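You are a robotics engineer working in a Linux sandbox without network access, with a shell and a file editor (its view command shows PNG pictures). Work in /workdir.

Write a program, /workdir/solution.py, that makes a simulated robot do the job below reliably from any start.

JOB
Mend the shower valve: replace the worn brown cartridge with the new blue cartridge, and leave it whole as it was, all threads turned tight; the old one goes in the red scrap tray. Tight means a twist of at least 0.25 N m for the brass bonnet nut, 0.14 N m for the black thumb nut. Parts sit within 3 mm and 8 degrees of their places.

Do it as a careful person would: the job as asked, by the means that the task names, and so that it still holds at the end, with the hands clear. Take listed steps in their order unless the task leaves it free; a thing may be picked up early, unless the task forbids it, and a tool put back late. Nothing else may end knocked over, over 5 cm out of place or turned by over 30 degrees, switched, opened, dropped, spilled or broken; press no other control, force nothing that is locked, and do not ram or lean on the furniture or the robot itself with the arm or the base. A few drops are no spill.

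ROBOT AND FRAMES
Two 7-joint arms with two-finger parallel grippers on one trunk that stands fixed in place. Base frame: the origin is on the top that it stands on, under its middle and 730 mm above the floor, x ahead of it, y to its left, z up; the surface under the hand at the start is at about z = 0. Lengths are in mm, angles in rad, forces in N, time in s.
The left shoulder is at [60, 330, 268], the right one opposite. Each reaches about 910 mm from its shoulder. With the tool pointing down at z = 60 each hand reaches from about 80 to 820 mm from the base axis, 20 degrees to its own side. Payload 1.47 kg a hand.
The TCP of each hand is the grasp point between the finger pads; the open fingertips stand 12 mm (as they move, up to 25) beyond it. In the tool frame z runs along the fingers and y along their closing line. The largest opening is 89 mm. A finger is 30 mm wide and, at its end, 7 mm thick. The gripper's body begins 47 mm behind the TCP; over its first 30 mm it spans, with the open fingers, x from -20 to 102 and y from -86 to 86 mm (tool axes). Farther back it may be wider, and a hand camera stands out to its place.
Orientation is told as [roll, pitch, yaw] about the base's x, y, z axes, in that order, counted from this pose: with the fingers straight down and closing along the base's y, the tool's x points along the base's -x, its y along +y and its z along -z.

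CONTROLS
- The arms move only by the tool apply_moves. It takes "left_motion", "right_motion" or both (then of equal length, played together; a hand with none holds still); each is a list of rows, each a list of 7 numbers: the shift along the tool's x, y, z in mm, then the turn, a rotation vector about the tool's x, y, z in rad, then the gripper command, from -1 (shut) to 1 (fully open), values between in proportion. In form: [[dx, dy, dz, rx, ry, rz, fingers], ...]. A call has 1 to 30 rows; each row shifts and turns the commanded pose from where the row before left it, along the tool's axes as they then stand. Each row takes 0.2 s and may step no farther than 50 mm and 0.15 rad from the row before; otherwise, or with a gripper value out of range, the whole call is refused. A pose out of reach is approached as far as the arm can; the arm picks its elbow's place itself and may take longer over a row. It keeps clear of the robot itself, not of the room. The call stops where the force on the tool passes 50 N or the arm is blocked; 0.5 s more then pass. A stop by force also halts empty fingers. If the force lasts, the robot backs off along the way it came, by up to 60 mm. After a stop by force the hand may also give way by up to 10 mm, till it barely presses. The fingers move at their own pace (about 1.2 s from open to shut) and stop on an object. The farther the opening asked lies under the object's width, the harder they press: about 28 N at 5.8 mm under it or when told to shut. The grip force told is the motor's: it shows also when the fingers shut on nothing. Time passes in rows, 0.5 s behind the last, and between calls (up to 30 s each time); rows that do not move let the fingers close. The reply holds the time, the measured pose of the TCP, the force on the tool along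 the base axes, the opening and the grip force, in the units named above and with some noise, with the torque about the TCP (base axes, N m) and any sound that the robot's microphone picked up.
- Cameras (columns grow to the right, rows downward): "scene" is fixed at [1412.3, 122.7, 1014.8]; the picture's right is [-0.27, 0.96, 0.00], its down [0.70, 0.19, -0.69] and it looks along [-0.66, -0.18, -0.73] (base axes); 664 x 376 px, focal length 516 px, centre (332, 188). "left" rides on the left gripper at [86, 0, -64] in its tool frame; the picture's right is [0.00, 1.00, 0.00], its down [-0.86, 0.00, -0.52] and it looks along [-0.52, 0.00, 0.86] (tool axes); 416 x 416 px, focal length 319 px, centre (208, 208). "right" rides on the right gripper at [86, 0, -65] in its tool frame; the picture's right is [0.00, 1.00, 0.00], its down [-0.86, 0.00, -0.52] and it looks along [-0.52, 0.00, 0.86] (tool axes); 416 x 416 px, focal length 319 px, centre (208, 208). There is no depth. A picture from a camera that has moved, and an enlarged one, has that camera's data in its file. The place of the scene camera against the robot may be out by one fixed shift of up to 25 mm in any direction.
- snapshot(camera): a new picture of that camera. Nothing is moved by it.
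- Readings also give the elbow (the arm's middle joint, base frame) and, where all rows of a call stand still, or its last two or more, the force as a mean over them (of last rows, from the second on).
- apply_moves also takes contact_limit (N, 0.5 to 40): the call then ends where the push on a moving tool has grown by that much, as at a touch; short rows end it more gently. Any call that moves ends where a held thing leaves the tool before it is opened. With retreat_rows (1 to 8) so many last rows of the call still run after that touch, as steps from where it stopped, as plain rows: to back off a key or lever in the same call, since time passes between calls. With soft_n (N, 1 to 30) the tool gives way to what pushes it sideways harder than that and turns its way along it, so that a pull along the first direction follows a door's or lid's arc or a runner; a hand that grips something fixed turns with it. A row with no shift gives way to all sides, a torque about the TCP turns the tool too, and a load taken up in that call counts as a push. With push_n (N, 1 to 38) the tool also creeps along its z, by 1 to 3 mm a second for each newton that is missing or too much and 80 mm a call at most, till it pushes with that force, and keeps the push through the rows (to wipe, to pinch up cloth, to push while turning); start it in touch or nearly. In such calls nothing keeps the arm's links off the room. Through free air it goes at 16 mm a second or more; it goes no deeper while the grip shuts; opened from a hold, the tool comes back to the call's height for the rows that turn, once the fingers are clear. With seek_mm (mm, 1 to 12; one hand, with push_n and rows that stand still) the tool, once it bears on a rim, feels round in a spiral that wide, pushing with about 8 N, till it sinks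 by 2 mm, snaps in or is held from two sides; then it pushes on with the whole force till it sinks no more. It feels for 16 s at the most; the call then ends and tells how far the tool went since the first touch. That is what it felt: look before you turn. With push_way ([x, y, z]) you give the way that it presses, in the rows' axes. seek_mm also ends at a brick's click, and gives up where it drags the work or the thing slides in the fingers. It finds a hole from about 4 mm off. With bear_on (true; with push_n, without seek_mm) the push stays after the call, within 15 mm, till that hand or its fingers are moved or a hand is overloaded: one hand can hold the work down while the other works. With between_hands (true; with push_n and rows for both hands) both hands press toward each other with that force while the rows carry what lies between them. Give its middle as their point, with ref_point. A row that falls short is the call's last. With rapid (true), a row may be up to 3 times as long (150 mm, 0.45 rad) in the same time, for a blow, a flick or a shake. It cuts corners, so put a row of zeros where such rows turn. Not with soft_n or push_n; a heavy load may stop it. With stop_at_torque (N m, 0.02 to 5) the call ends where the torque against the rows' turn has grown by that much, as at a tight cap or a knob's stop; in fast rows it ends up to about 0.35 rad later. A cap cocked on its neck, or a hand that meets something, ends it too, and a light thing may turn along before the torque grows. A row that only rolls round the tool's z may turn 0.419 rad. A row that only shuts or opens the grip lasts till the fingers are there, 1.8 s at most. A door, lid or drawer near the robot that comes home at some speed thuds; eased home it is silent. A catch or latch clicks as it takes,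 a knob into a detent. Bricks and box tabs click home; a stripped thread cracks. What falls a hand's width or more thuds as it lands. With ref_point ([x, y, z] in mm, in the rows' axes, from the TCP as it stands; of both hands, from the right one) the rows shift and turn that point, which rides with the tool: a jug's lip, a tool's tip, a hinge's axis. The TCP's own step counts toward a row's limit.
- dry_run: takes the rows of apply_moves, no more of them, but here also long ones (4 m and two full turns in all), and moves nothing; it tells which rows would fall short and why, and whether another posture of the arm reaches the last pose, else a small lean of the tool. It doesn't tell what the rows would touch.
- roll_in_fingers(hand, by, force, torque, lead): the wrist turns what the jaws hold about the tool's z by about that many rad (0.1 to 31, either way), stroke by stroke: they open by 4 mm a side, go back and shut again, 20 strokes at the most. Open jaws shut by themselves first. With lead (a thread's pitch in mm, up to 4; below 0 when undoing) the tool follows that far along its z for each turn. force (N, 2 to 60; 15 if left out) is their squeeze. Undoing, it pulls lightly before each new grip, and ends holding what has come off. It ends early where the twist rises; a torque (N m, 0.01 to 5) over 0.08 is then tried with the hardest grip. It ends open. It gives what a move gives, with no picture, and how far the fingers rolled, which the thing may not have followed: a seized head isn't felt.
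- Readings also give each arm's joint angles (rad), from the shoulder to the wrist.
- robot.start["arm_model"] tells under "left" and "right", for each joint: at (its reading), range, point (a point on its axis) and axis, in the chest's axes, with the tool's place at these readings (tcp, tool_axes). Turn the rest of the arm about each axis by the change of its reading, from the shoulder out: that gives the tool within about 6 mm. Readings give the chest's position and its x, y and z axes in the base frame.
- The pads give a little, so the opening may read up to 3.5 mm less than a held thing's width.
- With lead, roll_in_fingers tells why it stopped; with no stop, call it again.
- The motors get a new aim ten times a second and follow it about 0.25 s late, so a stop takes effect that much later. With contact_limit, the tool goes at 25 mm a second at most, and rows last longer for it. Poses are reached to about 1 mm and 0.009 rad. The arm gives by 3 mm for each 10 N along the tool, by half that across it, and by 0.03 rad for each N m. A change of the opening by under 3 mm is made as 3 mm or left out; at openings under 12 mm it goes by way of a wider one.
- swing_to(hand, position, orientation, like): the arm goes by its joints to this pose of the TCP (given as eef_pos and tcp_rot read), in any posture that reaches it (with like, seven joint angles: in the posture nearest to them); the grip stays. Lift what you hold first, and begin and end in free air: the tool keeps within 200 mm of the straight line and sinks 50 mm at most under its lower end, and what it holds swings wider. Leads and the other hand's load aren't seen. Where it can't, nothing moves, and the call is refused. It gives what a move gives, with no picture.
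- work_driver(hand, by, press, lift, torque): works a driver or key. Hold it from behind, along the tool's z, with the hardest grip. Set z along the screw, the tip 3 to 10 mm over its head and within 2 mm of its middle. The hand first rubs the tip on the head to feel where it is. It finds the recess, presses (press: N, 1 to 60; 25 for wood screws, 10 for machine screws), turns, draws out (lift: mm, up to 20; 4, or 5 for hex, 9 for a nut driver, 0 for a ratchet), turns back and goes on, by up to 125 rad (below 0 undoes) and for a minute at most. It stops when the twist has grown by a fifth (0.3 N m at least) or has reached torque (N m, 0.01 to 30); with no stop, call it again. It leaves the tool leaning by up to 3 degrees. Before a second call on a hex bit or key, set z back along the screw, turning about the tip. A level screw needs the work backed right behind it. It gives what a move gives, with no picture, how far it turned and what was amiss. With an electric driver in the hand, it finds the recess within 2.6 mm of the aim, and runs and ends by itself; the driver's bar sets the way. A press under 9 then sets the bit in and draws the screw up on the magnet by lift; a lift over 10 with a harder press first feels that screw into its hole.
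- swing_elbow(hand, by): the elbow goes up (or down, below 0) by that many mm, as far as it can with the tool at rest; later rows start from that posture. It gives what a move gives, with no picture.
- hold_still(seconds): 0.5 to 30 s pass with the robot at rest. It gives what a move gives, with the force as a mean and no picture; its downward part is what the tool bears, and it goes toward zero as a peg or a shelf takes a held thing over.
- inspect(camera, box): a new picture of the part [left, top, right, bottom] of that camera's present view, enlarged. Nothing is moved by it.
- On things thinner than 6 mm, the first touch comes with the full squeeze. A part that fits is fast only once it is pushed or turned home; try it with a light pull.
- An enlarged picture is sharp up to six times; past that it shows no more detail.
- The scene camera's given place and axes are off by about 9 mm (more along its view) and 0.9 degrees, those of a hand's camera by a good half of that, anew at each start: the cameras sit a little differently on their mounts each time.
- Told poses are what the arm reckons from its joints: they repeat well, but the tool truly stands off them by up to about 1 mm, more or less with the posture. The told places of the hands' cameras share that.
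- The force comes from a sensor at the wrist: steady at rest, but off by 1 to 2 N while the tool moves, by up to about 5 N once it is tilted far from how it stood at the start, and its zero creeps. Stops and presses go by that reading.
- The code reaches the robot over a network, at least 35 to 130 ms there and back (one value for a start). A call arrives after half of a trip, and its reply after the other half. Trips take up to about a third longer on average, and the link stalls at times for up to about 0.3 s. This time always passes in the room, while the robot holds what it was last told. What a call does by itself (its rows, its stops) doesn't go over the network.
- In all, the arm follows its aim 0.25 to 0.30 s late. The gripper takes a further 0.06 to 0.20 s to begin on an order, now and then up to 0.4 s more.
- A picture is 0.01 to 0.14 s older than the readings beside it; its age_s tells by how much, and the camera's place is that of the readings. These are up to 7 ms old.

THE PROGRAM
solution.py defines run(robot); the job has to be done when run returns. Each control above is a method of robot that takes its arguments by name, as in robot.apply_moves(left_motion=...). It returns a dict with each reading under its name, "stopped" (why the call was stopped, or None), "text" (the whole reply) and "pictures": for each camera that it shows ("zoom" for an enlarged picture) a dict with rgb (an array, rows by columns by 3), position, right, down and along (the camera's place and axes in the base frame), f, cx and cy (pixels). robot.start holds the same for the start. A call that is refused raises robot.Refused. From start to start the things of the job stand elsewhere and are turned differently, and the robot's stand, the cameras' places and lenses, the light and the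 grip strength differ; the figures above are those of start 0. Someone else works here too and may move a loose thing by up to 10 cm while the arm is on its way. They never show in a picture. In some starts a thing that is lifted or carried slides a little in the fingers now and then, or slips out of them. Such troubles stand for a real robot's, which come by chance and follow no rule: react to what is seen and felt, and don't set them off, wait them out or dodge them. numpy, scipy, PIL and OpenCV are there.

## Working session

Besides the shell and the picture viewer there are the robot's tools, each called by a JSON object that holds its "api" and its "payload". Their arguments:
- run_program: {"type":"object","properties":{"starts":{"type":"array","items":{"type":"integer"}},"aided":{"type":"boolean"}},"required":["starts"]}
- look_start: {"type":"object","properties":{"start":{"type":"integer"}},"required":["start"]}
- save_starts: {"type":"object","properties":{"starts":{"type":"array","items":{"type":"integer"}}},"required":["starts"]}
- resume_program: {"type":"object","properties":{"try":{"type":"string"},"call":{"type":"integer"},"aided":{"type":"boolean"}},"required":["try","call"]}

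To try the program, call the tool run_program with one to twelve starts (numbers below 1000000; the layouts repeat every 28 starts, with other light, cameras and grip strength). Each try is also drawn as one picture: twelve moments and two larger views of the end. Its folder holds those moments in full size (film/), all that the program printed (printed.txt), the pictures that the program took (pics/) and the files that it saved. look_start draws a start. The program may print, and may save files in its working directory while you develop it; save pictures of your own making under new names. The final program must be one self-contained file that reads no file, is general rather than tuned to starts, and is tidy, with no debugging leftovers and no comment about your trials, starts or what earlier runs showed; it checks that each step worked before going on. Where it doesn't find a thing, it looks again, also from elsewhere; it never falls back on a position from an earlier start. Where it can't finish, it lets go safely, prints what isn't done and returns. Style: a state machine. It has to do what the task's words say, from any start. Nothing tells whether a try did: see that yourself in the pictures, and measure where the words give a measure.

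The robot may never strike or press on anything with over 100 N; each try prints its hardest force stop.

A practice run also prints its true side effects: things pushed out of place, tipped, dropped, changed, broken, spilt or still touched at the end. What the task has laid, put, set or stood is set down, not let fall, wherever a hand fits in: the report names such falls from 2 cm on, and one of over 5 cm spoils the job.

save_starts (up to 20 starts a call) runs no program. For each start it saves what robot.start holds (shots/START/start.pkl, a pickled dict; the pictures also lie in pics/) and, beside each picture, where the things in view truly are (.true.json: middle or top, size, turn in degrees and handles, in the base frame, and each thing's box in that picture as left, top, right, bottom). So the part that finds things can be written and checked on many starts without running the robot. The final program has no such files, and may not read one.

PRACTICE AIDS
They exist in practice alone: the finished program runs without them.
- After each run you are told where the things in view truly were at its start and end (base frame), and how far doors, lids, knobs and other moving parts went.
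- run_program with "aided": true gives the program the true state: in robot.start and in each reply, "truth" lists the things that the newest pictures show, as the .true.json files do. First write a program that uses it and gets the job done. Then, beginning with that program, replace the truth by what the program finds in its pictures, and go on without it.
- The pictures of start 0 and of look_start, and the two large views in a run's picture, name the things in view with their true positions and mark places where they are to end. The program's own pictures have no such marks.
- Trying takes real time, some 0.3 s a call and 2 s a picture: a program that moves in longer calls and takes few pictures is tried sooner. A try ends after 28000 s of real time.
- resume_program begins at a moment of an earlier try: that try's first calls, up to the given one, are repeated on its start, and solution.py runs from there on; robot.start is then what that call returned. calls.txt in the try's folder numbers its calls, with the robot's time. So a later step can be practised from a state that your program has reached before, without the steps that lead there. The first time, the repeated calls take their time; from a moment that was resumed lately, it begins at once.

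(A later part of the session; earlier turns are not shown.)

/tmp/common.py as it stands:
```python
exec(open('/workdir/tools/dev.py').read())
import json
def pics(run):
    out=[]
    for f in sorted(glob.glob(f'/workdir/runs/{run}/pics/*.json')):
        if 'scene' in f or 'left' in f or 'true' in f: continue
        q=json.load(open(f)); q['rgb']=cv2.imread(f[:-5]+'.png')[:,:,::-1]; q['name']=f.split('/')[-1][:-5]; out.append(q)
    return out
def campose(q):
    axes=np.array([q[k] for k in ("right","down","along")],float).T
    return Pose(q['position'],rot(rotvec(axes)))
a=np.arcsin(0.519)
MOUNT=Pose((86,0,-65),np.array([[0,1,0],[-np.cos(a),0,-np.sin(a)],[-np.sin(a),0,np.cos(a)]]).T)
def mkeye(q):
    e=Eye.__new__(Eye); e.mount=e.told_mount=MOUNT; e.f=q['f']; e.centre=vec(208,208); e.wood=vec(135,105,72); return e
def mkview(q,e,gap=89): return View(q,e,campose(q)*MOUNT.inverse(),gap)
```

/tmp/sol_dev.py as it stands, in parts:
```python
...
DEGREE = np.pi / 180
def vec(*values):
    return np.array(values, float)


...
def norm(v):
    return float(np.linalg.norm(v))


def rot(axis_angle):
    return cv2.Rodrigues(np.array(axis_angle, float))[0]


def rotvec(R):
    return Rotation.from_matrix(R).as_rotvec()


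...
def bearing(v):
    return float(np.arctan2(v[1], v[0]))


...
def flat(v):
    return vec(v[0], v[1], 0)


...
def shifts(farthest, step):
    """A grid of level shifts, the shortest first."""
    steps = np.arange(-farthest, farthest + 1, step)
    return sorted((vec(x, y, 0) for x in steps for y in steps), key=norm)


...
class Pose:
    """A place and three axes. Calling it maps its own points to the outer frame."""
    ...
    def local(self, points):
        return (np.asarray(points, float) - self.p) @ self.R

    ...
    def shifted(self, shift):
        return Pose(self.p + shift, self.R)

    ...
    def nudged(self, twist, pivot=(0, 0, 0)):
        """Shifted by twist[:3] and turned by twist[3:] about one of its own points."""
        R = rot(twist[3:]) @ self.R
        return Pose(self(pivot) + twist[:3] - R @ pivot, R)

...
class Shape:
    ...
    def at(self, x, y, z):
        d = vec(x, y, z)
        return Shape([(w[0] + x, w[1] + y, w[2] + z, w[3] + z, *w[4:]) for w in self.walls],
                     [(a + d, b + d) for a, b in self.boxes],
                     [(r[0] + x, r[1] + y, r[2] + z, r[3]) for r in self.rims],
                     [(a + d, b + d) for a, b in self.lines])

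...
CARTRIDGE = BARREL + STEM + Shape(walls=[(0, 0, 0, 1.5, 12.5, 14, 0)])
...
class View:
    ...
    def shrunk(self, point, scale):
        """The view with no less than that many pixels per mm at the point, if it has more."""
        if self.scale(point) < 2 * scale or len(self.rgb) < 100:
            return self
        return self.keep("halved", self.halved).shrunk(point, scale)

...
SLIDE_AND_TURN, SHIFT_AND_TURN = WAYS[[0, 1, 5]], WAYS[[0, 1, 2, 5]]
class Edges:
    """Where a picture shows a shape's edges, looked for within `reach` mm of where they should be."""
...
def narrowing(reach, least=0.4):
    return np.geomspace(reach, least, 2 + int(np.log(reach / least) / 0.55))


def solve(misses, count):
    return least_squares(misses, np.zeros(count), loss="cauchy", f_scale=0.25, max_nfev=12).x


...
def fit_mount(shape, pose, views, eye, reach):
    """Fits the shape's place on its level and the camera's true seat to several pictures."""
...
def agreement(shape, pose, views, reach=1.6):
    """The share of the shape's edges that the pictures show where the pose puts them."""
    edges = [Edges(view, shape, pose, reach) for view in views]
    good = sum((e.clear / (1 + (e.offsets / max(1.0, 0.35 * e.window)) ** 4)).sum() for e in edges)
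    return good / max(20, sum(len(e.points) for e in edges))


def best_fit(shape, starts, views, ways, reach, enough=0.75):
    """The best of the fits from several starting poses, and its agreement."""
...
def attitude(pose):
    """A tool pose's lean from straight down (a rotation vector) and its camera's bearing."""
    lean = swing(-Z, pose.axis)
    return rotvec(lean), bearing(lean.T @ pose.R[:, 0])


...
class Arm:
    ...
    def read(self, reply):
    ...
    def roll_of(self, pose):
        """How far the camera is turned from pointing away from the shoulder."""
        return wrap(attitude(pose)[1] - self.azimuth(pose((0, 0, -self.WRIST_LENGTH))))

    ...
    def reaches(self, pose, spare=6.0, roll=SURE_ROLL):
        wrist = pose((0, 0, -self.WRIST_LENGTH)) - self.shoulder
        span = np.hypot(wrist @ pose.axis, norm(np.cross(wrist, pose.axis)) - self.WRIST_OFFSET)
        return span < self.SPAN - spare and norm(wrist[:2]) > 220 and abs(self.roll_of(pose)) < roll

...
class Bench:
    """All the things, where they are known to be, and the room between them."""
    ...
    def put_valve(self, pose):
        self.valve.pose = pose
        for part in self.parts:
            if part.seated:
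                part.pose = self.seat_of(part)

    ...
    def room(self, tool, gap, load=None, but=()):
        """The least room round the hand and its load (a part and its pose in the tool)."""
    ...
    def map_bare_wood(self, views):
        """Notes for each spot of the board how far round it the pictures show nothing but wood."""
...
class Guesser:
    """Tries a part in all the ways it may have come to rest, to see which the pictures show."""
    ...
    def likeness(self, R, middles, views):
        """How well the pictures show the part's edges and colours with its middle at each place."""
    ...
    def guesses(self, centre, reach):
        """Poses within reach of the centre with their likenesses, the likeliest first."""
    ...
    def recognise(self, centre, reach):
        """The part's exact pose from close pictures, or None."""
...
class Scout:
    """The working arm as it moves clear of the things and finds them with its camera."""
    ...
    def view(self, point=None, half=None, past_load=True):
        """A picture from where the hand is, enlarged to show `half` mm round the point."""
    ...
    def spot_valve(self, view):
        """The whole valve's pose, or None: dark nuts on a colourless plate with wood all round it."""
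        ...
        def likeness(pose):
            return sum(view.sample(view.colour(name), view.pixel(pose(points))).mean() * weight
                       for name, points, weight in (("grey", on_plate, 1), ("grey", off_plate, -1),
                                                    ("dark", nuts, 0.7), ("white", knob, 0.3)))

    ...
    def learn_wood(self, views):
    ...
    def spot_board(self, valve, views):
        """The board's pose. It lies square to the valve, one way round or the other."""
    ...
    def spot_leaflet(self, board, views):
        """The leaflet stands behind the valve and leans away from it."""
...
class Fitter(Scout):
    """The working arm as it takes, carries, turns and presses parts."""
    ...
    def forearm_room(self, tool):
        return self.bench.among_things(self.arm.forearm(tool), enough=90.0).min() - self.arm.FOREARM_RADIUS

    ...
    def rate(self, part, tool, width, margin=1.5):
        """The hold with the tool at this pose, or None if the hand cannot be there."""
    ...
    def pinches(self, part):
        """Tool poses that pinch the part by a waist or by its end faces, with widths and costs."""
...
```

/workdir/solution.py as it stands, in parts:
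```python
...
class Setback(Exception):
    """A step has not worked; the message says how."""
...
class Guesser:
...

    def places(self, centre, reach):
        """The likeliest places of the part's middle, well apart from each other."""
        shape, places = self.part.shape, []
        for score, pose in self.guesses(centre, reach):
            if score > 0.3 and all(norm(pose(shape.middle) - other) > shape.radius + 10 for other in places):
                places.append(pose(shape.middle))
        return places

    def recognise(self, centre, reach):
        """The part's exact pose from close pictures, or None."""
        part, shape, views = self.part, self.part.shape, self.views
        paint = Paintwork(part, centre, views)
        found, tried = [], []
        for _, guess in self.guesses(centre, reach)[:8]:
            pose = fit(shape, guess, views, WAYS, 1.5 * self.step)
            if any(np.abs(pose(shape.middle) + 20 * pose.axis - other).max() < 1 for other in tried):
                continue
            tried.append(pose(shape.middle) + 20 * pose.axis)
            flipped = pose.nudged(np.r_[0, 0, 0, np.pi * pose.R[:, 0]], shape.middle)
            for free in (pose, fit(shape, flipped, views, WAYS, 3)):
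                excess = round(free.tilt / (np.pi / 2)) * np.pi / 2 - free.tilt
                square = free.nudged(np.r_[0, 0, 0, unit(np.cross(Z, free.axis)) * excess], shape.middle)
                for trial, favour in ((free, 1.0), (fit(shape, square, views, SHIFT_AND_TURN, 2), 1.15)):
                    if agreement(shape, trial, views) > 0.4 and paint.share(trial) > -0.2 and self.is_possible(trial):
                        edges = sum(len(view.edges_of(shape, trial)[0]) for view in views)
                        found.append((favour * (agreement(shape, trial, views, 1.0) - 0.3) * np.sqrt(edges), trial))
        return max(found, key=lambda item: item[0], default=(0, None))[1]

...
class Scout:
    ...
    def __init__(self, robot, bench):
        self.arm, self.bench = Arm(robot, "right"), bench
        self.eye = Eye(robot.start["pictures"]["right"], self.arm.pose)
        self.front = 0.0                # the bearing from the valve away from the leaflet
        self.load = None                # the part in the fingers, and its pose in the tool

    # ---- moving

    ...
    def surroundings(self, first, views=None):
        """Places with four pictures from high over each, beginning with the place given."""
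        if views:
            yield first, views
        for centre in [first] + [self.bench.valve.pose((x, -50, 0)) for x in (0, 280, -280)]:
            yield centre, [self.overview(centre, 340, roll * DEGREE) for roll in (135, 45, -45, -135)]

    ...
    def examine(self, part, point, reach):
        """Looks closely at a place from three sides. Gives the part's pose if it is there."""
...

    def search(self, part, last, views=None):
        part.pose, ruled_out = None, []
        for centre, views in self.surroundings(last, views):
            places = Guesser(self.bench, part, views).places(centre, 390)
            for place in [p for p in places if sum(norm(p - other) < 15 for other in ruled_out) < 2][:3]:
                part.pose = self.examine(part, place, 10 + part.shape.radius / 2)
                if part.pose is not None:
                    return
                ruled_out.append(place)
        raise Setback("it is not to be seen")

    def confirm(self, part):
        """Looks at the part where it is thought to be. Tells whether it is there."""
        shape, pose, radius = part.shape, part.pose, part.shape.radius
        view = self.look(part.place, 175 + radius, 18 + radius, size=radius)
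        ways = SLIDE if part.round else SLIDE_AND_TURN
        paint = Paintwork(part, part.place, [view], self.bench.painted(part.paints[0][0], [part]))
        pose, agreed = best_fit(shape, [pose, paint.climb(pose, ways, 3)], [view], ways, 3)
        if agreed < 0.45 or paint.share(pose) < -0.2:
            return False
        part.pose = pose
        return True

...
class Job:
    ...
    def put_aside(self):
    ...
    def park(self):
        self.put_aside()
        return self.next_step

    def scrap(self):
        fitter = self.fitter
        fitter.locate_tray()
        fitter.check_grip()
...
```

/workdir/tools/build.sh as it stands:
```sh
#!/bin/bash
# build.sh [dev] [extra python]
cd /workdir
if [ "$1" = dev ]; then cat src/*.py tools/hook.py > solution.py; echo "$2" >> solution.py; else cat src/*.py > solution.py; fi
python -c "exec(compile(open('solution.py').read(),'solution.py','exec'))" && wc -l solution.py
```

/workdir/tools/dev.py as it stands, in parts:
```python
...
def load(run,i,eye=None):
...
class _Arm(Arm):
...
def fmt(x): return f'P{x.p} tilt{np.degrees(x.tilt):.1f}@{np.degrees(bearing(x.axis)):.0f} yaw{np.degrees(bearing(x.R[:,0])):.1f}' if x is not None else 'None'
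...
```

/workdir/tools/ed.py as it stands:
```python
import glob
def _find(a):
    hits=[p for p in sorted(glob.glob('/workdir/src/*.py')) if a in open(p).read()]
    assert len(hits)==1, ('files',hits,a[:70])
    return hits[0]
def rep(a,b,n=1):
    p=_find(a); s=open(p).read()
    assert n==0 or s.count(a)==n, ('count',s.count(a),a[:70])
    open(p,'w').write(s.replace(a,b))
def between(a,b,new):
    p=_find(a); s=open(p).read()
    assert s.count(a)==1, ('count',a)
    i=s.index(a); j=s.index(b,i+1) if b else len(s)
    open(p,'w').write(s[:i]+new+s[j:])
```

```bash
cd /workdir && cat > /tmp/e1.py <<'E'
exec(open('/workdir/tools/ed.py').read())
between('def fit_mount(shape, pose, views, eye, reach):','def agreement(','''def fit_mount(shape, pose, views, eye, reach):
    """Fits the shape's place on its level and the camera's true seat to several pictures.

    The shape is first found in each picture alone, since a camera far off its seat sets them wide apart.
    """
    steps = vec(1, 1, 0.01, 1, 1, 1, 0.005, 0.005, 0.005)
    starts = [pose.shifted(shift) for shift in shifts(3 * reach, reach)]
    seen = [best_fit(shape, starts, [view], SHIFT_AND_TURN, 0.6 * reach, 0.55)[0] for view in views]
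    pose = Pose(flat(np.mean([at.p for at in seen], axis=0)), pose.R)
    for window in narrowing(reach):
        edges = [Edges(view, shape, at, window) for view, at in zip(views, seen)]

        def unpack(x):
            return pose.nudged((x * steps)[:3] @ SLIDE_AND_TURN), eye.mount.nudged((x * steps)[3:])

        def misses(x):
            moved, mount = unpack(x)
            return np.concatenate([e.misses(moved, e.view.tool * mount) for e in edges] + [0.1 * x / window])

        pose, eye.mount = unpack(solve(misses, 9))
        seen = [pose] * len(views)
    return pose


''')
E
python /tmp/e1.py; cat > /tmp/tm.py <<'E'
exec(open('/tmp/common.py').read())
import os
old={}; exec(''.join(open(f).read() for f in sorted(glob.glob('/workdir/src_bak_036/*.py'))),old)
part=int(sys.argv[1]); sig=float(sys.argv[2]); rng=np.random.default_rng(part)
runs=sorted(os.path.basename(r) for r in glob.glob('/workdir/runs/03[056]_*'))[part::2]
def first(run,n):
    out=[]
    for f in sorted(glob.glob(f'/workdir/runs/{run}/pics/*_right.json'))[1:1+n]:
        q=json.load(open(f)); q['rgb']=cv2.imread(f[:-5]+'.png')[:,:,::-1]; out.append(q)
    return out
for run in runs:
    P=first(run,5); e=mkeye(P[0]); b=Bench(); face=b.face
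    V=[mkview(q,e) for q in P]
    told=MOUNT.nudged(np.r_[rng.normal(0,3*sig,3),rng.normal(0,0.3*DEGREE*sig,3)])
    e.mount=told
    sc=Scout.__new__(Scout); sc.bench=b; sc.eye=e; sc.arm=_Arm(V[0])
    pose=sc.spot_valve(V[0])
    if pose is None: print(run,'no valve'); continue
    p1=old['fit_mount'](face,pose,V,e,16); a1=agreement(face,p1,V)
    e.mount=told; t=time.time()
    p2=fit_mount(face,pose,V,e,16); a2=agreement(face,p2,V)
    print(run,'first off %.0f'%norm(pose.p-p2.p),'old %.2f new %.2f'%(a1,a2),p2.p[:2],'d %.2f'%norm(p1.p-p2.p),e.mount.p-MOUNT.p,np.degrees(rotvec(e.mount.R@MOUNT.R.T)),'%.1fs'%(time.time()-t),flush=True)
E
(python /tmp/tm.py 0 0 > /tmp/o0 & python /tmp/tm.py 1 0 > /tmp/o1; wait); cat /tmp/o0 /tmp/o1 | sort
```

```text
030_start31 first off 1 old 0.77 new 0.77 [451.39  34.46] d 0.00 [ 5.3  -2.33 -7.5 ] [-0.05 -0.17  0.1 ] 1.6s
030_start32 first off 6 old 0.75 new 0.75 [381.93  33.54] d 0.00 [-8.7   1.63  0.77] [0.15 0.73 0.61] 1.7s
030_start33 first off 7 old 0.79 new 0.79 [ 522.83 -105.88] d 0.00 [-2.14  1.83  6.79] [-0.65 -0.28 -0.33] 2.9s
030_start43 first off 14 old 0.76 new 0.76 [ 524.46 -106.95] d 0.00 [-6.28  0.96 14.13] [ 0.06  0.75 -0.15] 2.0s
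030_start44 first off 11 old 0.78 new 0.77 [488.36 -70.14] d 0.00 [-5.52  1.95 -4.46] [ 0.21 -0.34 -0.08] 4.0s
030_start45 first off 3 old 0.76 new 0.76 [ 593.16 -106.28] d 0.00 [-0.41  1.94 -1.52] [-0.04  0.05  0.88] 2.4s
030_start46 first off 9 old 0.71 new 0.71 [ 524.9  -106.16] d 0.00 [1.3  0.24 2.33] [0.07 0.76 0.02] 2.2s
030_start47 first off 5 old 0.78 new 0.78 [383.38  35.35] d 0.00 [-3.26  0.07  2.48] [ 0.46 -0.26 -0.31] 1.8s
030_start48 first off 2 old 0.84 new 0.84 [ 592.68 -106.97] d 0.00 [-1.22 -2.05  0.81] [-0.29 -0.09  0.18] 1.3s
030_start49 first off 2 old 0.76 new 0.76 [489.39 -71.18] d 0.00 [1.   0.88 5.63] [-0.18 -0.36  0.06] 1.2s
030_start63 first off 2 old 0.78 new 0.78 [ 524.08 -107.31] d 0.00 [-6.33  0.91  4.78] [-0.12  0.14  0.22] 1.5s
030_start66 first off 3 old 0.77 new 0.77 [ 592.92 -104.38] d 0.00 [ 2.75  2.94 -7.61] [0.   0.65 0.23] 2.9s
035_start58 first off 4 old 0.72 new 0.72 [ 524.42 -107.39] d 0.00 [ 0.92  2.46 -2.89] [-0.07 -0.2  -0.15] 1.2s
035_start59 first off 8 old 0.80 new 0.80 [450.73  36.84] d 0.00 [-6.88 -2.93  2.26] [-0.42 -0.32 -0.09] 3.1s
035_start61 first off 8 old 0.81 new 0.81 [ 524.07 -106.94] d 0.00 [ 1.87 -4.86  1.09] [ 0.15 -0.24  0.44] 1.6s
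035_start62 first off 14 old 0.45 new 0.75 [ 593.91 -107.08] d 4.33 [ 4.19 -2.68  3.91] [-0.38  0.61  0.6 ] 3.1s
035_start65 first off 6 old 0.72 new 0.72 [ 594.88 -105.35] d 0.00 [-2.97 -2.33  0.86] [ 0.13 -0.07  0.27] 1.5s
035_start67 first off 3 old 0.76 new 0.76 [ 523.32 -105.63] d 0.00 [ 0.81  4.05 -9.05] [0.42 0.36 0.03] 2.8s
035_start68 first off 6 old 0.80 new 0.80 [ 522.74 -104.89] d 0.00 [ 0.13  5.59 -0.49] [-0.02  0.13 -0.11] 1.8s
035_start70 first off 2 old 0.73 new 0.73 [ 522.99 -104.62] d 0.00 [ 6.21  2.44 -5.19] [ 0.24 -0.04  0.01] 1.2s
035_start71 first off 7 old 0.79 new 0.79 [ 523.15 -106.02] d 0.00 [ 4.88 -1.97  4.  ] [ 0.28 -0.22  0.21] 2.3s
035_start72 first off 3 old 0.81 new 0.81 [486.98 -70.23] d 0.00 [-2.53 -0.59  5.86] [-0.69 -0.24  0.18] 1.7s
035_start73 first off 4 old 0.78 new 0.78 [ 594.26 -105.53] d 0.00 [-1.3   1.77 -3.16] [ 0.71 -0.02 -0.35] 1.7s
035_start74 first off 5 old 0.74 new 0.74 [ 523.81 -105.38] d 0.00 [-3.89 -3.45  2.3 ] [ 0.06 -0.19  0.  ] 2.0s
036_start101 first off 3 old 0.81 new 0.81 [ 594.55 -107.54] d 0.00 [-3.7   1.14 -0.63] [-0.23  0.1   0.52] 1.3s
036_start76 first off 5 old 0.83 new 0.83 [ 593.4  -106.89] d 0.00 [ 1.76  1.27 -0.66] [-0.09  0.31  0.03] 2.0s
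036_start77 first off 11 old 0.40 new 0.79 [486.87 -70.91] d 6.95 [-8.05 -4.4  -0.99] [ 0.17 -0.25 -0.18] 2.9s
036_start78 first off 5 old 0.79 new 0.79 [ 522.7 -106.5] d 0.00 [ 6.05 -2.82 -4.25] [-0.11  0.2  -0.46] 2.1s
036_start79 first off 8 old 0.79 new 0.79 [ 523.61 -106.76] d 0.00 [ 2.43 -4.   -9.16] [ 0.13 -0.06  0.29] 2.5s
036_start80 first off 5 old 0.81 new 0.81 [ 593.22 -106.58] d 0.00 [ 3.02  0.97 -0.86] [-0.52  0.08  0.07] 1.5s
036_start81 first off 9 old 0.81 new 0.81 [ 522.17 -106.13] d 0.00 [ 1.93  6.78 -0.38] [-0.3  -0.12 -0.03] 3.3s
036_start83 first off 3 old 0.69 new 0.69 [ 524.26 -108.16] d 0.01 [-1.18  2.34  5.27] [-0.08  0.07  0.51] 1.8s
036_start90 first off 5 old 0.73 new 0.73 [ 595.39 -105.84] d 0.00 [ 0.44 -3.72  2.4 ] [-0.15  0.11  0.01] 1.7s
036_start92 first off 1 old 0.65 new 0.65 [ 593.26 -106.6 ] d 0.00 [-2.55 -3.5   1.76] [-0.53  0.19 -0.3 ] 1.8s
036_start93 first off 4 old 0.80 new 0.80 [ 592.79 -106.86] d 0.00 [-5.29  1.28 -3.69] [-0.26  0.51 -0.02] 1.0s
036_start94 first off 3 old 0.83 new 0.83 [ 594.54 -107.04] d 0.00 [-1.71 -2.57  1.64] [-0.5   0.33  0.08] 1.5s
```

```bash
cd /workdir && (python /tmp/tm.py 0 2 > /tmp/o0 & python /tmp/tm.py 1 2 > /tmp/o1; wait); cat /tmp/o0 /tmp/o1 | sort | cut -c1-75
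```

```text
030_start31 first off 4 old 0.77 new 0.77 [451.4   34.45] d 0.00 [ 5.3  -2.
030_start32 first off 14 old 0.38 new 0.75 [381.93  33.54] d 10.37 [-8.66  
030_start33 first off 2 old 0.79 new 0.79 [ 522.83 -105.88] d 0.00 [-2.15  
030_start43 first off 11 old 0.76 new 0.76 [ 524.46 -106.95] d 0.00 [-6.29 
030_start44 first off 10 old 0.77 new 0.77 [488.36 -70.14] d 0.00 [-5.51  1
030_start45 first off 5 old 0.76 new 0.76 [ 593.16 -106.28] d 0.00 [-0.42  
030_start46 first off 10 old 0.71 new 0.71 [ 524.89 -106.16] d 0.00 [1.29 0
030_start47 first off 3 old 0.78 new 0.78 [383.38  35.35] d 0.00 [-3.25  0.
030_start48 first off 4 old 0.84 new 0.84 [ 592.68 -106.98] d 0.00 [-1.22 -
030_start49 first off 21 old 0.35 new 0.76 [489.39 -71.18] d 18.13 [1.   0.
030_start63 first off 6 old 0.78 new 0.78 [ 524.08 -107.3 ] d 0.00 [-6.33  
030_start66 first off 21 old 0.34 new 0.77 [ 592.92 -104.38] d 21.39 [ 2.76
035_start58 first off 14 old 0.41 new 0.72 [ 524.42 -107.4 ] d 10.04 [ 0.91
035_start59 first off 9 old 0.80 new 0.80 [450.73  36.84] d 0.00 [-6.87 -2.
035_start61 first off 18 old 0.36 new 0.81 [ 524.07 -106.94] d 19.23 [ 1.88
035_start62 first off 14 old 0.45 new 0.75 [ 593.91 -107.08] d 4.13 [ 4.18 
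035_start65 first off 21 old 0.29 new 0.72 [ 594.88 -105.35] d 20.42 [-2.97
035_start67 first off 14 old 0.76 new 0.76 [ 523.32 -105.63] d 0.00 [ 0.8  
035_start68 first off 14 old 0.80 new 0.80 [ 522.74 -104.89] d 0.00 [ 0.13 
035_start70 first off 7 old 0.73 new 0.73 [ 522.98 -104.62] d 0.01 [ 6.24  
035_start71 first off 1 old 0.79 new 0.79 [ 523.15 -106.02] d 0.00 [ 4.88 -
035_start72 first off 6 old 0.81 new 0.81 [486.98 -70.23] d 0.00 [-2.52 -0.
035_start73 first off 22 old 0.26 new 0.78 [ 594.27 -105.54] d 23.53 [-1.29
035_start74 first off 9 old 0.74 new 0.74 [ 523.81 -105.37] d 0.00 [-3.94 -
036_start101 first off 16 old 0.44 new 0.81 [ 594.55 -107.54] d 10.38 [-3.6
036_start76 first off 11 old 0.83 new 0.83 [ 593.4  -106.89] d 0.00 [ 1.76 
036_start77 first off 23 old 0.33 new 0.79 [486.87 -70.91] d 28.68 [-8.05 -
036_start78 first off 11 old 0.48 new 0.79 [ 522.7 -106.5] d 0.17 [ 6.05 -2
036_start79 first off 4 old 0.79 new 0.79 [ 523.61 -106.76] d 0.00 [ 2.43 -
036_start80 first off 2 old 0.81 new 0.81 [ 593.22 -106.58] d 0.00 [ 3.02  
036_start81 first off 3 old 0.81 new 0.81 [ 522.17 -106.13] d 0.00 [ 1.93  
036_start83 first off 10 old 0.69 new 0.69 [ 524.25 -108.15] d 0.00 [-1.17 
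036_start90 first off 7 old 0.73 new 0.73 [ 595.39 -105.83] d 0.00 [ 0.44 -
036_start92 first off 13 old 0.65 new 0.65 [ 593.26 -106.6 ] d 0.00 [-2.57 
036_start93 first off 7 old 0.80 new 0.80 [ 592.79 -106.86] d 0.00 [-5.29  
036_start94 first off 8 old 0.83 new 0.83 [ 594.55 -107.03] d 0.00 [-1.7  -
```

```bash
cd /workdir && cat > /tmp/b101.py <<'E'
exec(open('/tmp/common.py').read())
run='036_start101'
PL=pics(run); P={p['name'][:3]:p for p in PL}
e=mkeye(PL[0]); b=Bench(); face=b.face
V=[mkview(q,e) for q in PL[1:9]]
f=Fitter.__new__(Fitter); f.bench=b; f.eye=e; f.arm=_Arm(V[0]); f.load=None; f.failed=[]
pose=f.spot_valve(V[0]); pose=fit_mount(face,pose,V[:5],e,16); t=time.time(); pose=fit_mount(face,pose,V,e,5); print(fmt(pose),agreement(face,pose,V[5:]),time.time()-t)
b.put_valve(pose); f.learn_wood(V[:5]); board=f.spot_board(pose,V[1:5]); b.put_valve(Pose(pose.p,board.R)); f.spot_leaflet(board,V[:5])
f.front,b.board.pose=bearing(-board.R[:,1]),board
b.tray.pose=Pose((884,28,12),rot(Z*np.pi/4)); b.new.pose=Pose((571,33,12)); b.map_bare_wood(V[:5])
for p,xy in zip([b.knob,*b.nuts,b.plate,b.bonnet],[(707,-212),(395,-184),(638,-282),(509,-326),(397,-269)]): p.seated=False; p.pose=Pose((*xy,12),rot(Z*75*DEGREE))
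b.old.seated=False; b.old.pose=None
W=[mkview(P[n],e,40) for n in ('500','503','506')]
b.old.pose=Guesser(b,b.old,W).recognise(vec(850,97,26),30); print(fmt(b.old.pose), b.old.place, 'in tray frame', b.tray.pose.local(b.old.pose([(0,0,0),(0,0,49.5),(0,0,95)])))
pickle.dump(([t.pose and (t.pose.p,t.pose.R) for t in [b.board,b.valve,b.leaflet,b.tray,*b.parts]],b.bare,(e.mount.p,e.mount.R),e.wood,f.front),open('/tmp/b101.pkl','wb'))
pin=list(f.pinches(b.old)); print(len(pin))
for tool,w,c in sorted(pin,key=lambda p:p[2])[:400:10]:
    print(w,round(c,2),tool.p,np.degrees(attitude(tool)[0]),round(np.degrees(f.arm.roll_of(tool))),'room',round(b.room(tool,w+7,but=[b.old]),1),'up',f.arm.reaches(tool.shifted(60*Z),roll=2.95),'fore',round(f.forearm_room(tool)),bool(f.rate(b.old,tool,w,-3)))
E
python /tmp/b101.py
```

```text
P[ 594.66 -107.43    0.  ] tilt0.0@0 yaw-135.1 0.782634018675055 1.4744765758514404
P[819.1   59.31  25.76] tilt90.0@49 yaw138.8 [850.37  95.06  25.76] in tray frame [[-23.75  68.03  13.76]
 [ 25.64  71.34  13.76]
 [ 71.03  74.38  13.76]]
3
28 2.44 [830.34  72.16  42.99] [ 48.93 -42.79   0.  ] 28 room -26.4 up True fore -42 False
```

```bash
cd /workdir && cat > /tmp/c101.py <<'E'
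exec(open('/tmp/common.py').read())
run='036_start101'
PL=pics(run); P={p['name'][:3]:p for p in PL}
poses,bare,mount,wood,front=pickle.load(open('/tmp/b101.pkl','rb'))
e=mkeye(PL[0]); e.mount=Pose(*mount); e.wood=wood; b=Bench(); b.bare=bare
for t,p in zip([b.board,b.valve,b.leaflet,b.tray,*b.parts],poses): t.pose=p and Pose(*p)
for p in b.parts: p.seated=False
true=b.old.pose; tp=b.old.place; b.old.pose=None
if __name__=='__main__' and len(sys.argv)>1:
  for names in (('273','275','277','279'),('306','309','311','314'),('339','341','343','345'),('370','372','374','376'),('404','406','409','411'),('434','436','438','440'),('464','466','468','470')):
    V=[mkview(P[n],e,18) for n in names]; c=V[0].tool.p
    g=Guesser(b,b.old,V); t=time.time(); G=g.guesses(flat(c),390); pl=[]
    for s,p in G:
        m=p(CARTRIDGE.middle)
        if s>0.3 and all(norm(m-o)>60 for _,o in pl): pl.append((s,m))
    print(names[0],c.round(),'true likeness',[round(float(g.likeness(true.R,tp[None],[v.shrunk(tp,1.3/g.step)])[0]),2) for v in V],'%.0fs'%(time.time()-t))
    print('   ',[(round(float(s),2),m.round().astype(int).tolist(),'*'*(norm(m-tp)<35)) for s,m in pl[:8]])
E
python /tmp/c101.py go
```

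```text
273 [628. -58. 339.] true likeness [0.7, 0.3, 0.3, 0.6] 3s
    [(0.77, [596, -104, 97], ''), (0.51, [595, -107, 157], ''), (0.51, [645, -55, 89], ''), (0.5, [428, -237, 74], ''), (0.46, [540, -160, 89], ''), (0.43, [856, 106, 33], '*'), (0.41, [582, 15, 67], ''), (0.38, [400, -287, 49], '')]
306 [ 631. -142.  339.] true likeness [0.34, 0.3, 0.3, 0.3] 3s
    [(0.76, [599, -104, 98], ''), (0.53, [437, -252, 80], ''), (0.52, [542, -160, 89], ''), (0.5, [648, -76, 121], ''), (0.45, [606, -96, 172], ''), (0.44, [620, -34, 62], ''), (0.39, [402, -224, 33], ''), (0.38, [662, -90, 62], '')]
339 [622. -47. 338.] true likeness [0.66, 0.3, 0.3, 0.63] 4s
    [(0.77, [590, -107, 97], ''), (0.54, [632, -58, 111], ''), (0.52, [595, -107, 157], ''), (0.46, [436, -233, 72], ''), (0.44, [850, 90, 33], '*'), (0.44, [661, -100, 63], ''), (0.44, [548, -163, 86], ''), (0.4, [527, -198, 24], '')]
370 [ 432. -340.  339.] true likeness [0.3, 0.3, 0.3, 0.41] 2s
    [(0.67, [400, -281, 61], ''), (0.4, [526, -176, 86], ''), (0.37, [582, -176, 63], ''), (0.34, [526, -120, 63], ''), (0.33, [379, -225, 33], ''), (0.32, [519, -190, 24], ''), (0.32, [526, -176, 147], ''), (0.32, [575, -148, 119], '')]
404 [629. -59. 338.] true likeness [0.68, 0.3, 0.3, 0.57] 4s
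    [(0.78, [596, -105, 97], ''), (0.52, [595, -107, 157], ''), (0.51, [646, -56, 89], ''), (0.48, [554, -161, 86], ''), (0.48, [435, -232, 72], ''), (0.43, [842, 91, 48], '*'), (0.4, [526, -196, 24], ''), (0.4, [407, -281, 51], '')]
434 [ 630. -143.  339.] true likeness [0.35, 0.3, 0.3, 0.3] 3s
    [(0.75, [598, -105, 97], ''), (0.53, [423, -259, 72], ''), (0.53, [570, -154, 126], ''), (0.5, [654, -63, 82], ''), (0.48, [595, -107, 157], ''), (0.42, [528, -147, 82], ''), (0.38, [570, 56, 61], ''), (0.38, [395, -309, 33], '')]
464 [622. -47. 339.] true likeness [0.69, 0.3, 0.3, 0.62] 4s
    [(0.75, [597, -107, 97], ''), (0.54, [632, -58, 111], ''), (0.52, [595, -107, 157], ''), (0.47, [541, -156, 89], ''), (0.47, [436, -233, 72], ''), (0.45, [660, -100, 63], ''), (0.44, [843, 90, 33], '*'), (0.39, [527, -198, 24], '')]
```

```bash
cd /workdir && for f in $(grep -l "^Not done" runs/02[5-9]_*/printed.txt runs/03*/printed.txt); do echo "## $f"; grep -E '^(Traceback|(survey|take_off|pick_up|turn_upright|put_aside|park|scrap|check_tray|fit_on|check_seat|back_off|give_up),)' $f | uniq -c | head -8; done; echo; echo slips:; grep -h -E '^(take_off|pick_up|turn_upright|put_aside|park|scrap|check_tray|fit_on|check_seat|back_off|give_up),.*slipped' runs/029_*/printed.txt runs/03[0156]_*/printed.txt | sort | uniq -c
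```

```text
## runs/025_start1/printed.txt
      1 take_off, knob: it slipped out of the fingers
      1 turn_upright, knob: the fingers shut to 48 mm, not on it
      4 pick_up, knob: the arm did not get where it was sent
      2 pick_up, knob: there is no place to look from
      2 pick_up, knob: the arm did not get where it was sent
## runs/025_start10/printed.txt
      1 park, brass bonnet nut: it slipped out of the fingers
      1 check_tray, worn cartridge: the tray is not to be made out
      9 pick_up, worn cartridge: the tray is not to be made out
## runs/025_start11/printed.txt
      1 scrap, worn cartridge: it slipped out of the fingers
      1 fit_on, brass bonnet nut: it slipped out of the fingers
      1 fit_on, brass bonnet nut: the arm did not get where it was sent
      1 fit_on, cover plate: it slipped out of the fingers
      2 pick_up, cover plate: the arm did not get where it was sent
      1 pick_up, cover plate: there is no place to look from
      1 turn_upright, cover plate: the hand cannot get at it
      2 pick_up, cover plate: there is no place to look from
## runs/025_start12/printed.txt
      1 park, knob: it slipped out of the fingers
      1 park, cover plate: it slipped out of the fingers
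      1 pick_up, cover plate: there is no place to look from
      8 pick_up, cover plate: the arm did not get where it was sent
## runs/025_start13/printed.txt
      1 park, brass bonnet nut: it slipped out of the fingers
      9 turn_upright, brass bonnet nut: it does not stay upright
## runs/025_start14/printed.txt
      1 park, knob: it slipped out of the fingers
      1 pick_up, knob: it is not to be seen
      7 pick_up, knob: the arm did not get where it was sent
      1 pick_up, knob: there is no place to look from
## runs/025_start17/printed.txt
      1 check_tray, worn cartridge: the tray is not to be made out
      9 pick_up, worn cartridge: the tray is not to be made out
## runs/025_start2/printed.txt
      1 park, black thumb nut: it slipped out of the fingers
      1 fit_on, brass bonnet nut: it slipped out of the fingers
      9 fit_on, brass bonnet nut: it does not find its way on
## runs/025_start6/printed.txt
      1 park, knob: it slipped out of the fingers
      1 pick_up, knob: it is not to be seen
      2 pick_up, knob: there is no place to look from
      1 check_tray, worn cartridge: the tray is not to be made out
      9 pick_up, worn cartridge: the tray is not to be made out
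## runs/025_start7/printed.txt
      1 park, knob: it slipped out of the fingers
      1 pick_up, knob: the arm did not get where it was sent
      8 turn_upright, knob: the hand cannot get at it
## runs/025_start9/printed.txt
      1 take_off, cover plate: it slipped out of the fingers
      1 check_tray, worn cartridge: the tray is not to be made out
      9 pick_up, worn cartridge: the tray is not to be made out
## runs/027_start0/printed.txt
      1 park, knob: gym
      9 turn_upright, knob: the hand cannot get at it
## runs/027_start13/printed.txt
      2 park, black thumb nut: gym
      9 turn_upright, black thumb nut: the hand cannot get at it
## runs/027_start22/printed.txt
      1 scrap, worn cartridge: gym
      1 turn_upright, worn cartridge: it slipped out of the fingers
      1 turn_upright, worn cartridge: the fingers shut to 24 mm, not on it
      7 pick_up, worn cartridge: the arm did not get where it was sent
## runs/027_start7/printed.txt
      1 park, black thumb nut: gym
      1 pick_up, black thumb nut: it slipped out of the fingers
      1 pick_up, black thumb nut: it does not come free
      7 take_off, black thumb nut: the fingers shut to 6 mm, not on it
## runs/029_start35/printed.txt
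      1 check_seat, cover plate: the valve is not to be made out
      9 take_off, cover plate: the valve is not to be made out
## runs/029_start38/printed.txt
      1 take_off, brass bonnet nut: it slipped out of the fingers
     10 turn_upright, new cartridge: the hand cannot get at it
## runs/030_start32/printed.txt
      2 park, cover plate: there is no room to set it down
      1 put_aside, cover plate: there is no room to set it down
      1 park, cover plate: there is no room to set it down
      1 put_aside, cover plate: there is no room to set it down
      1 park, cover plate: there is no room to set it down
      1 put_aside, cover plate: there is no room to set it down
      1 park, cover plate: there is no room to set it down
      1 put_aside, cover plate: there is no room to set it down
## runs/036_start101/printed.txt
      1 scrap, worn cartridge: it slipped out of the fingers
      1 pick_up, worn cartridge: it is not to be seen
      8 turn_upright, worn cartridge: the hand cannot get at it
## runs/036_start77/printed.txt
      3 survey, knob: what looked like the valve is not
      1 survey, knob: the pictures of the valve disagree
      1 survey, knob: what looked like the valve is not
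      1 survey, knob: the pictures of the valve disagree
      2 survey, knob: what looked like the valve is not
      1 survey, knob: the pictures of the valve disagree
      1 survey, knob: what looked like the valve is not

slips:
      4 fit_on, black thumb nut: it slipped out of the fingers
      3 fit_on, cover plate: it slipped out of the fingers
      1 fit_on, knob: it slipped out of the fingers
      1 fit_on, new cartridge: it slipped out of the fingers
      4 park, black thumb nut: it slipped out of the fingers
      1 park, brass bonnet nut: it slipped out of the fingers
      2 park, cover plate: it slipped out of the fingers
      1 scrap, worn cartridge: it slipped out of the fingers
      1 take_off, brass bonnet nut: it slipped out of the fingers
```

```bash
cd /workdir && cat > /tmp/e2.py <<'E'
exec(open('/workdir/tools/ed.py').read())
between('    def places(self, centre, reach):','    def recognise(','''    def places(self, centre, reach):
        """The likeliest places of the part's middle with their likenesses, well apart from each other."""
        shape, places = self.part.shape, []
        for score, pose in self.guesses(centre, reach):
            if score > 0.3 and all(norm(pose(shape.middle) - other) > shape.radius + 10 for _, other in places):
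                places.append((score, pose(shape.middle)))
        return places

''')
between('    def search(self, part, last, views=None):','    def confirm(','''    def search(self, part, last, views=None):
        """Looks closely at the likeliest places. Each look in vain makes a place count for less."""
        part.pose, reach = None, 10 + part.shape.radius / 2
        for centre, views in self.surroundings(last, views):
            places = [(score * 0.7 ** sum(norm(place - other) < reach for other in self.in_vain), place)
                      for score, place in Guesser(self.bench, part, views).places(centre, 390)]
            for _, place in sorted(places, key=lambda found: -found[0])[:3]:
                part.pose = self.examine(part, place, reach)
                if part.pose is not None:
                    self.in_vain.clear()
                    return
                self.in_vain.append(place)
        raise Setback("it is not to be seen")

''')
rep('''        self.load = None                # the part in the fingers, and its pose in the tool
''','''        self.load = None                # the part in the fingers, and its pose in the tool
        self.in_vain = []               # places where the part now sought was not seen
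''')
rep('''            self.put_aside()
        return self.finish
''','''            self.put_aside()
        if self.part is self.bench.old and not self.part.seated and not self.bench.new.seated:
            self.steps.insert(-1, self.steps[0])        # the valve can be put together all the same
            return self.next_step
        return self.finish
''')
E
python /tmp/e2.py && tools/build.sh && python tools/lint.py | grep -v -E "^(foreign|shadows)"; awk 'length>120' solution.py | wc -l; diff -r src_bak_036 src | grep -c '^[<>]'; grep -n "places(" src/*.py tools/hook.py
cat > /tmp/d101.py <<'E'
sys_argv=None
import sys; sys.argv=sys.argv[:1]
exec(open('/tmp/c101.py').read())
f=Fitter.__new__(Fitter); f.bench=b; f.eye=e; f.load=None; f.failed=[]; f.in_vain=[]
sets=[('273','275','277','279'),('306','309','311','314'),('339','341','343','345'),('370','372','374','376')]
def sur(first,views=None):
    for names in sets:
        V=[mkview(P[n],e,18) for n in names]; print('pass',names[0]); yield flat(V[0].tool.p),V
def ex(part,place,reach):
    print('   look at',place.round()); return true if norm(place-tp)<reach else None
f.surroundings=sur; f.examine=ex
f.search(b.old,tp); print(fmt(b.old.pose),f.in_vain)
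E
python /tmp/d101.py
```

```text
2023 solution.py
unused ['_', '__add__', '__call__', '__mul__']
undefined reaches {'SURE_ROLL'}
0
34
src/55_guess.py:103:    def places(self, centre, reach):
src/60_look.py:255:                      for score, place in Guesser(self.bench, part, views).places(centre, 390)]
pass 273
   look at [ 596. -104.   97.]
   look at [ 595. -107.  157.]
   look at [645. -55.  89.]
pass 306
   look at [ 599. -104.   98.]
   look at [ 437. -252.   80.]
   look at [ 542. -160.   89.]
pass 339
   look at [850.  90.  33.]
P[819.1   59.31  25.76] tilt90.0@49 yaw138.8 []
```

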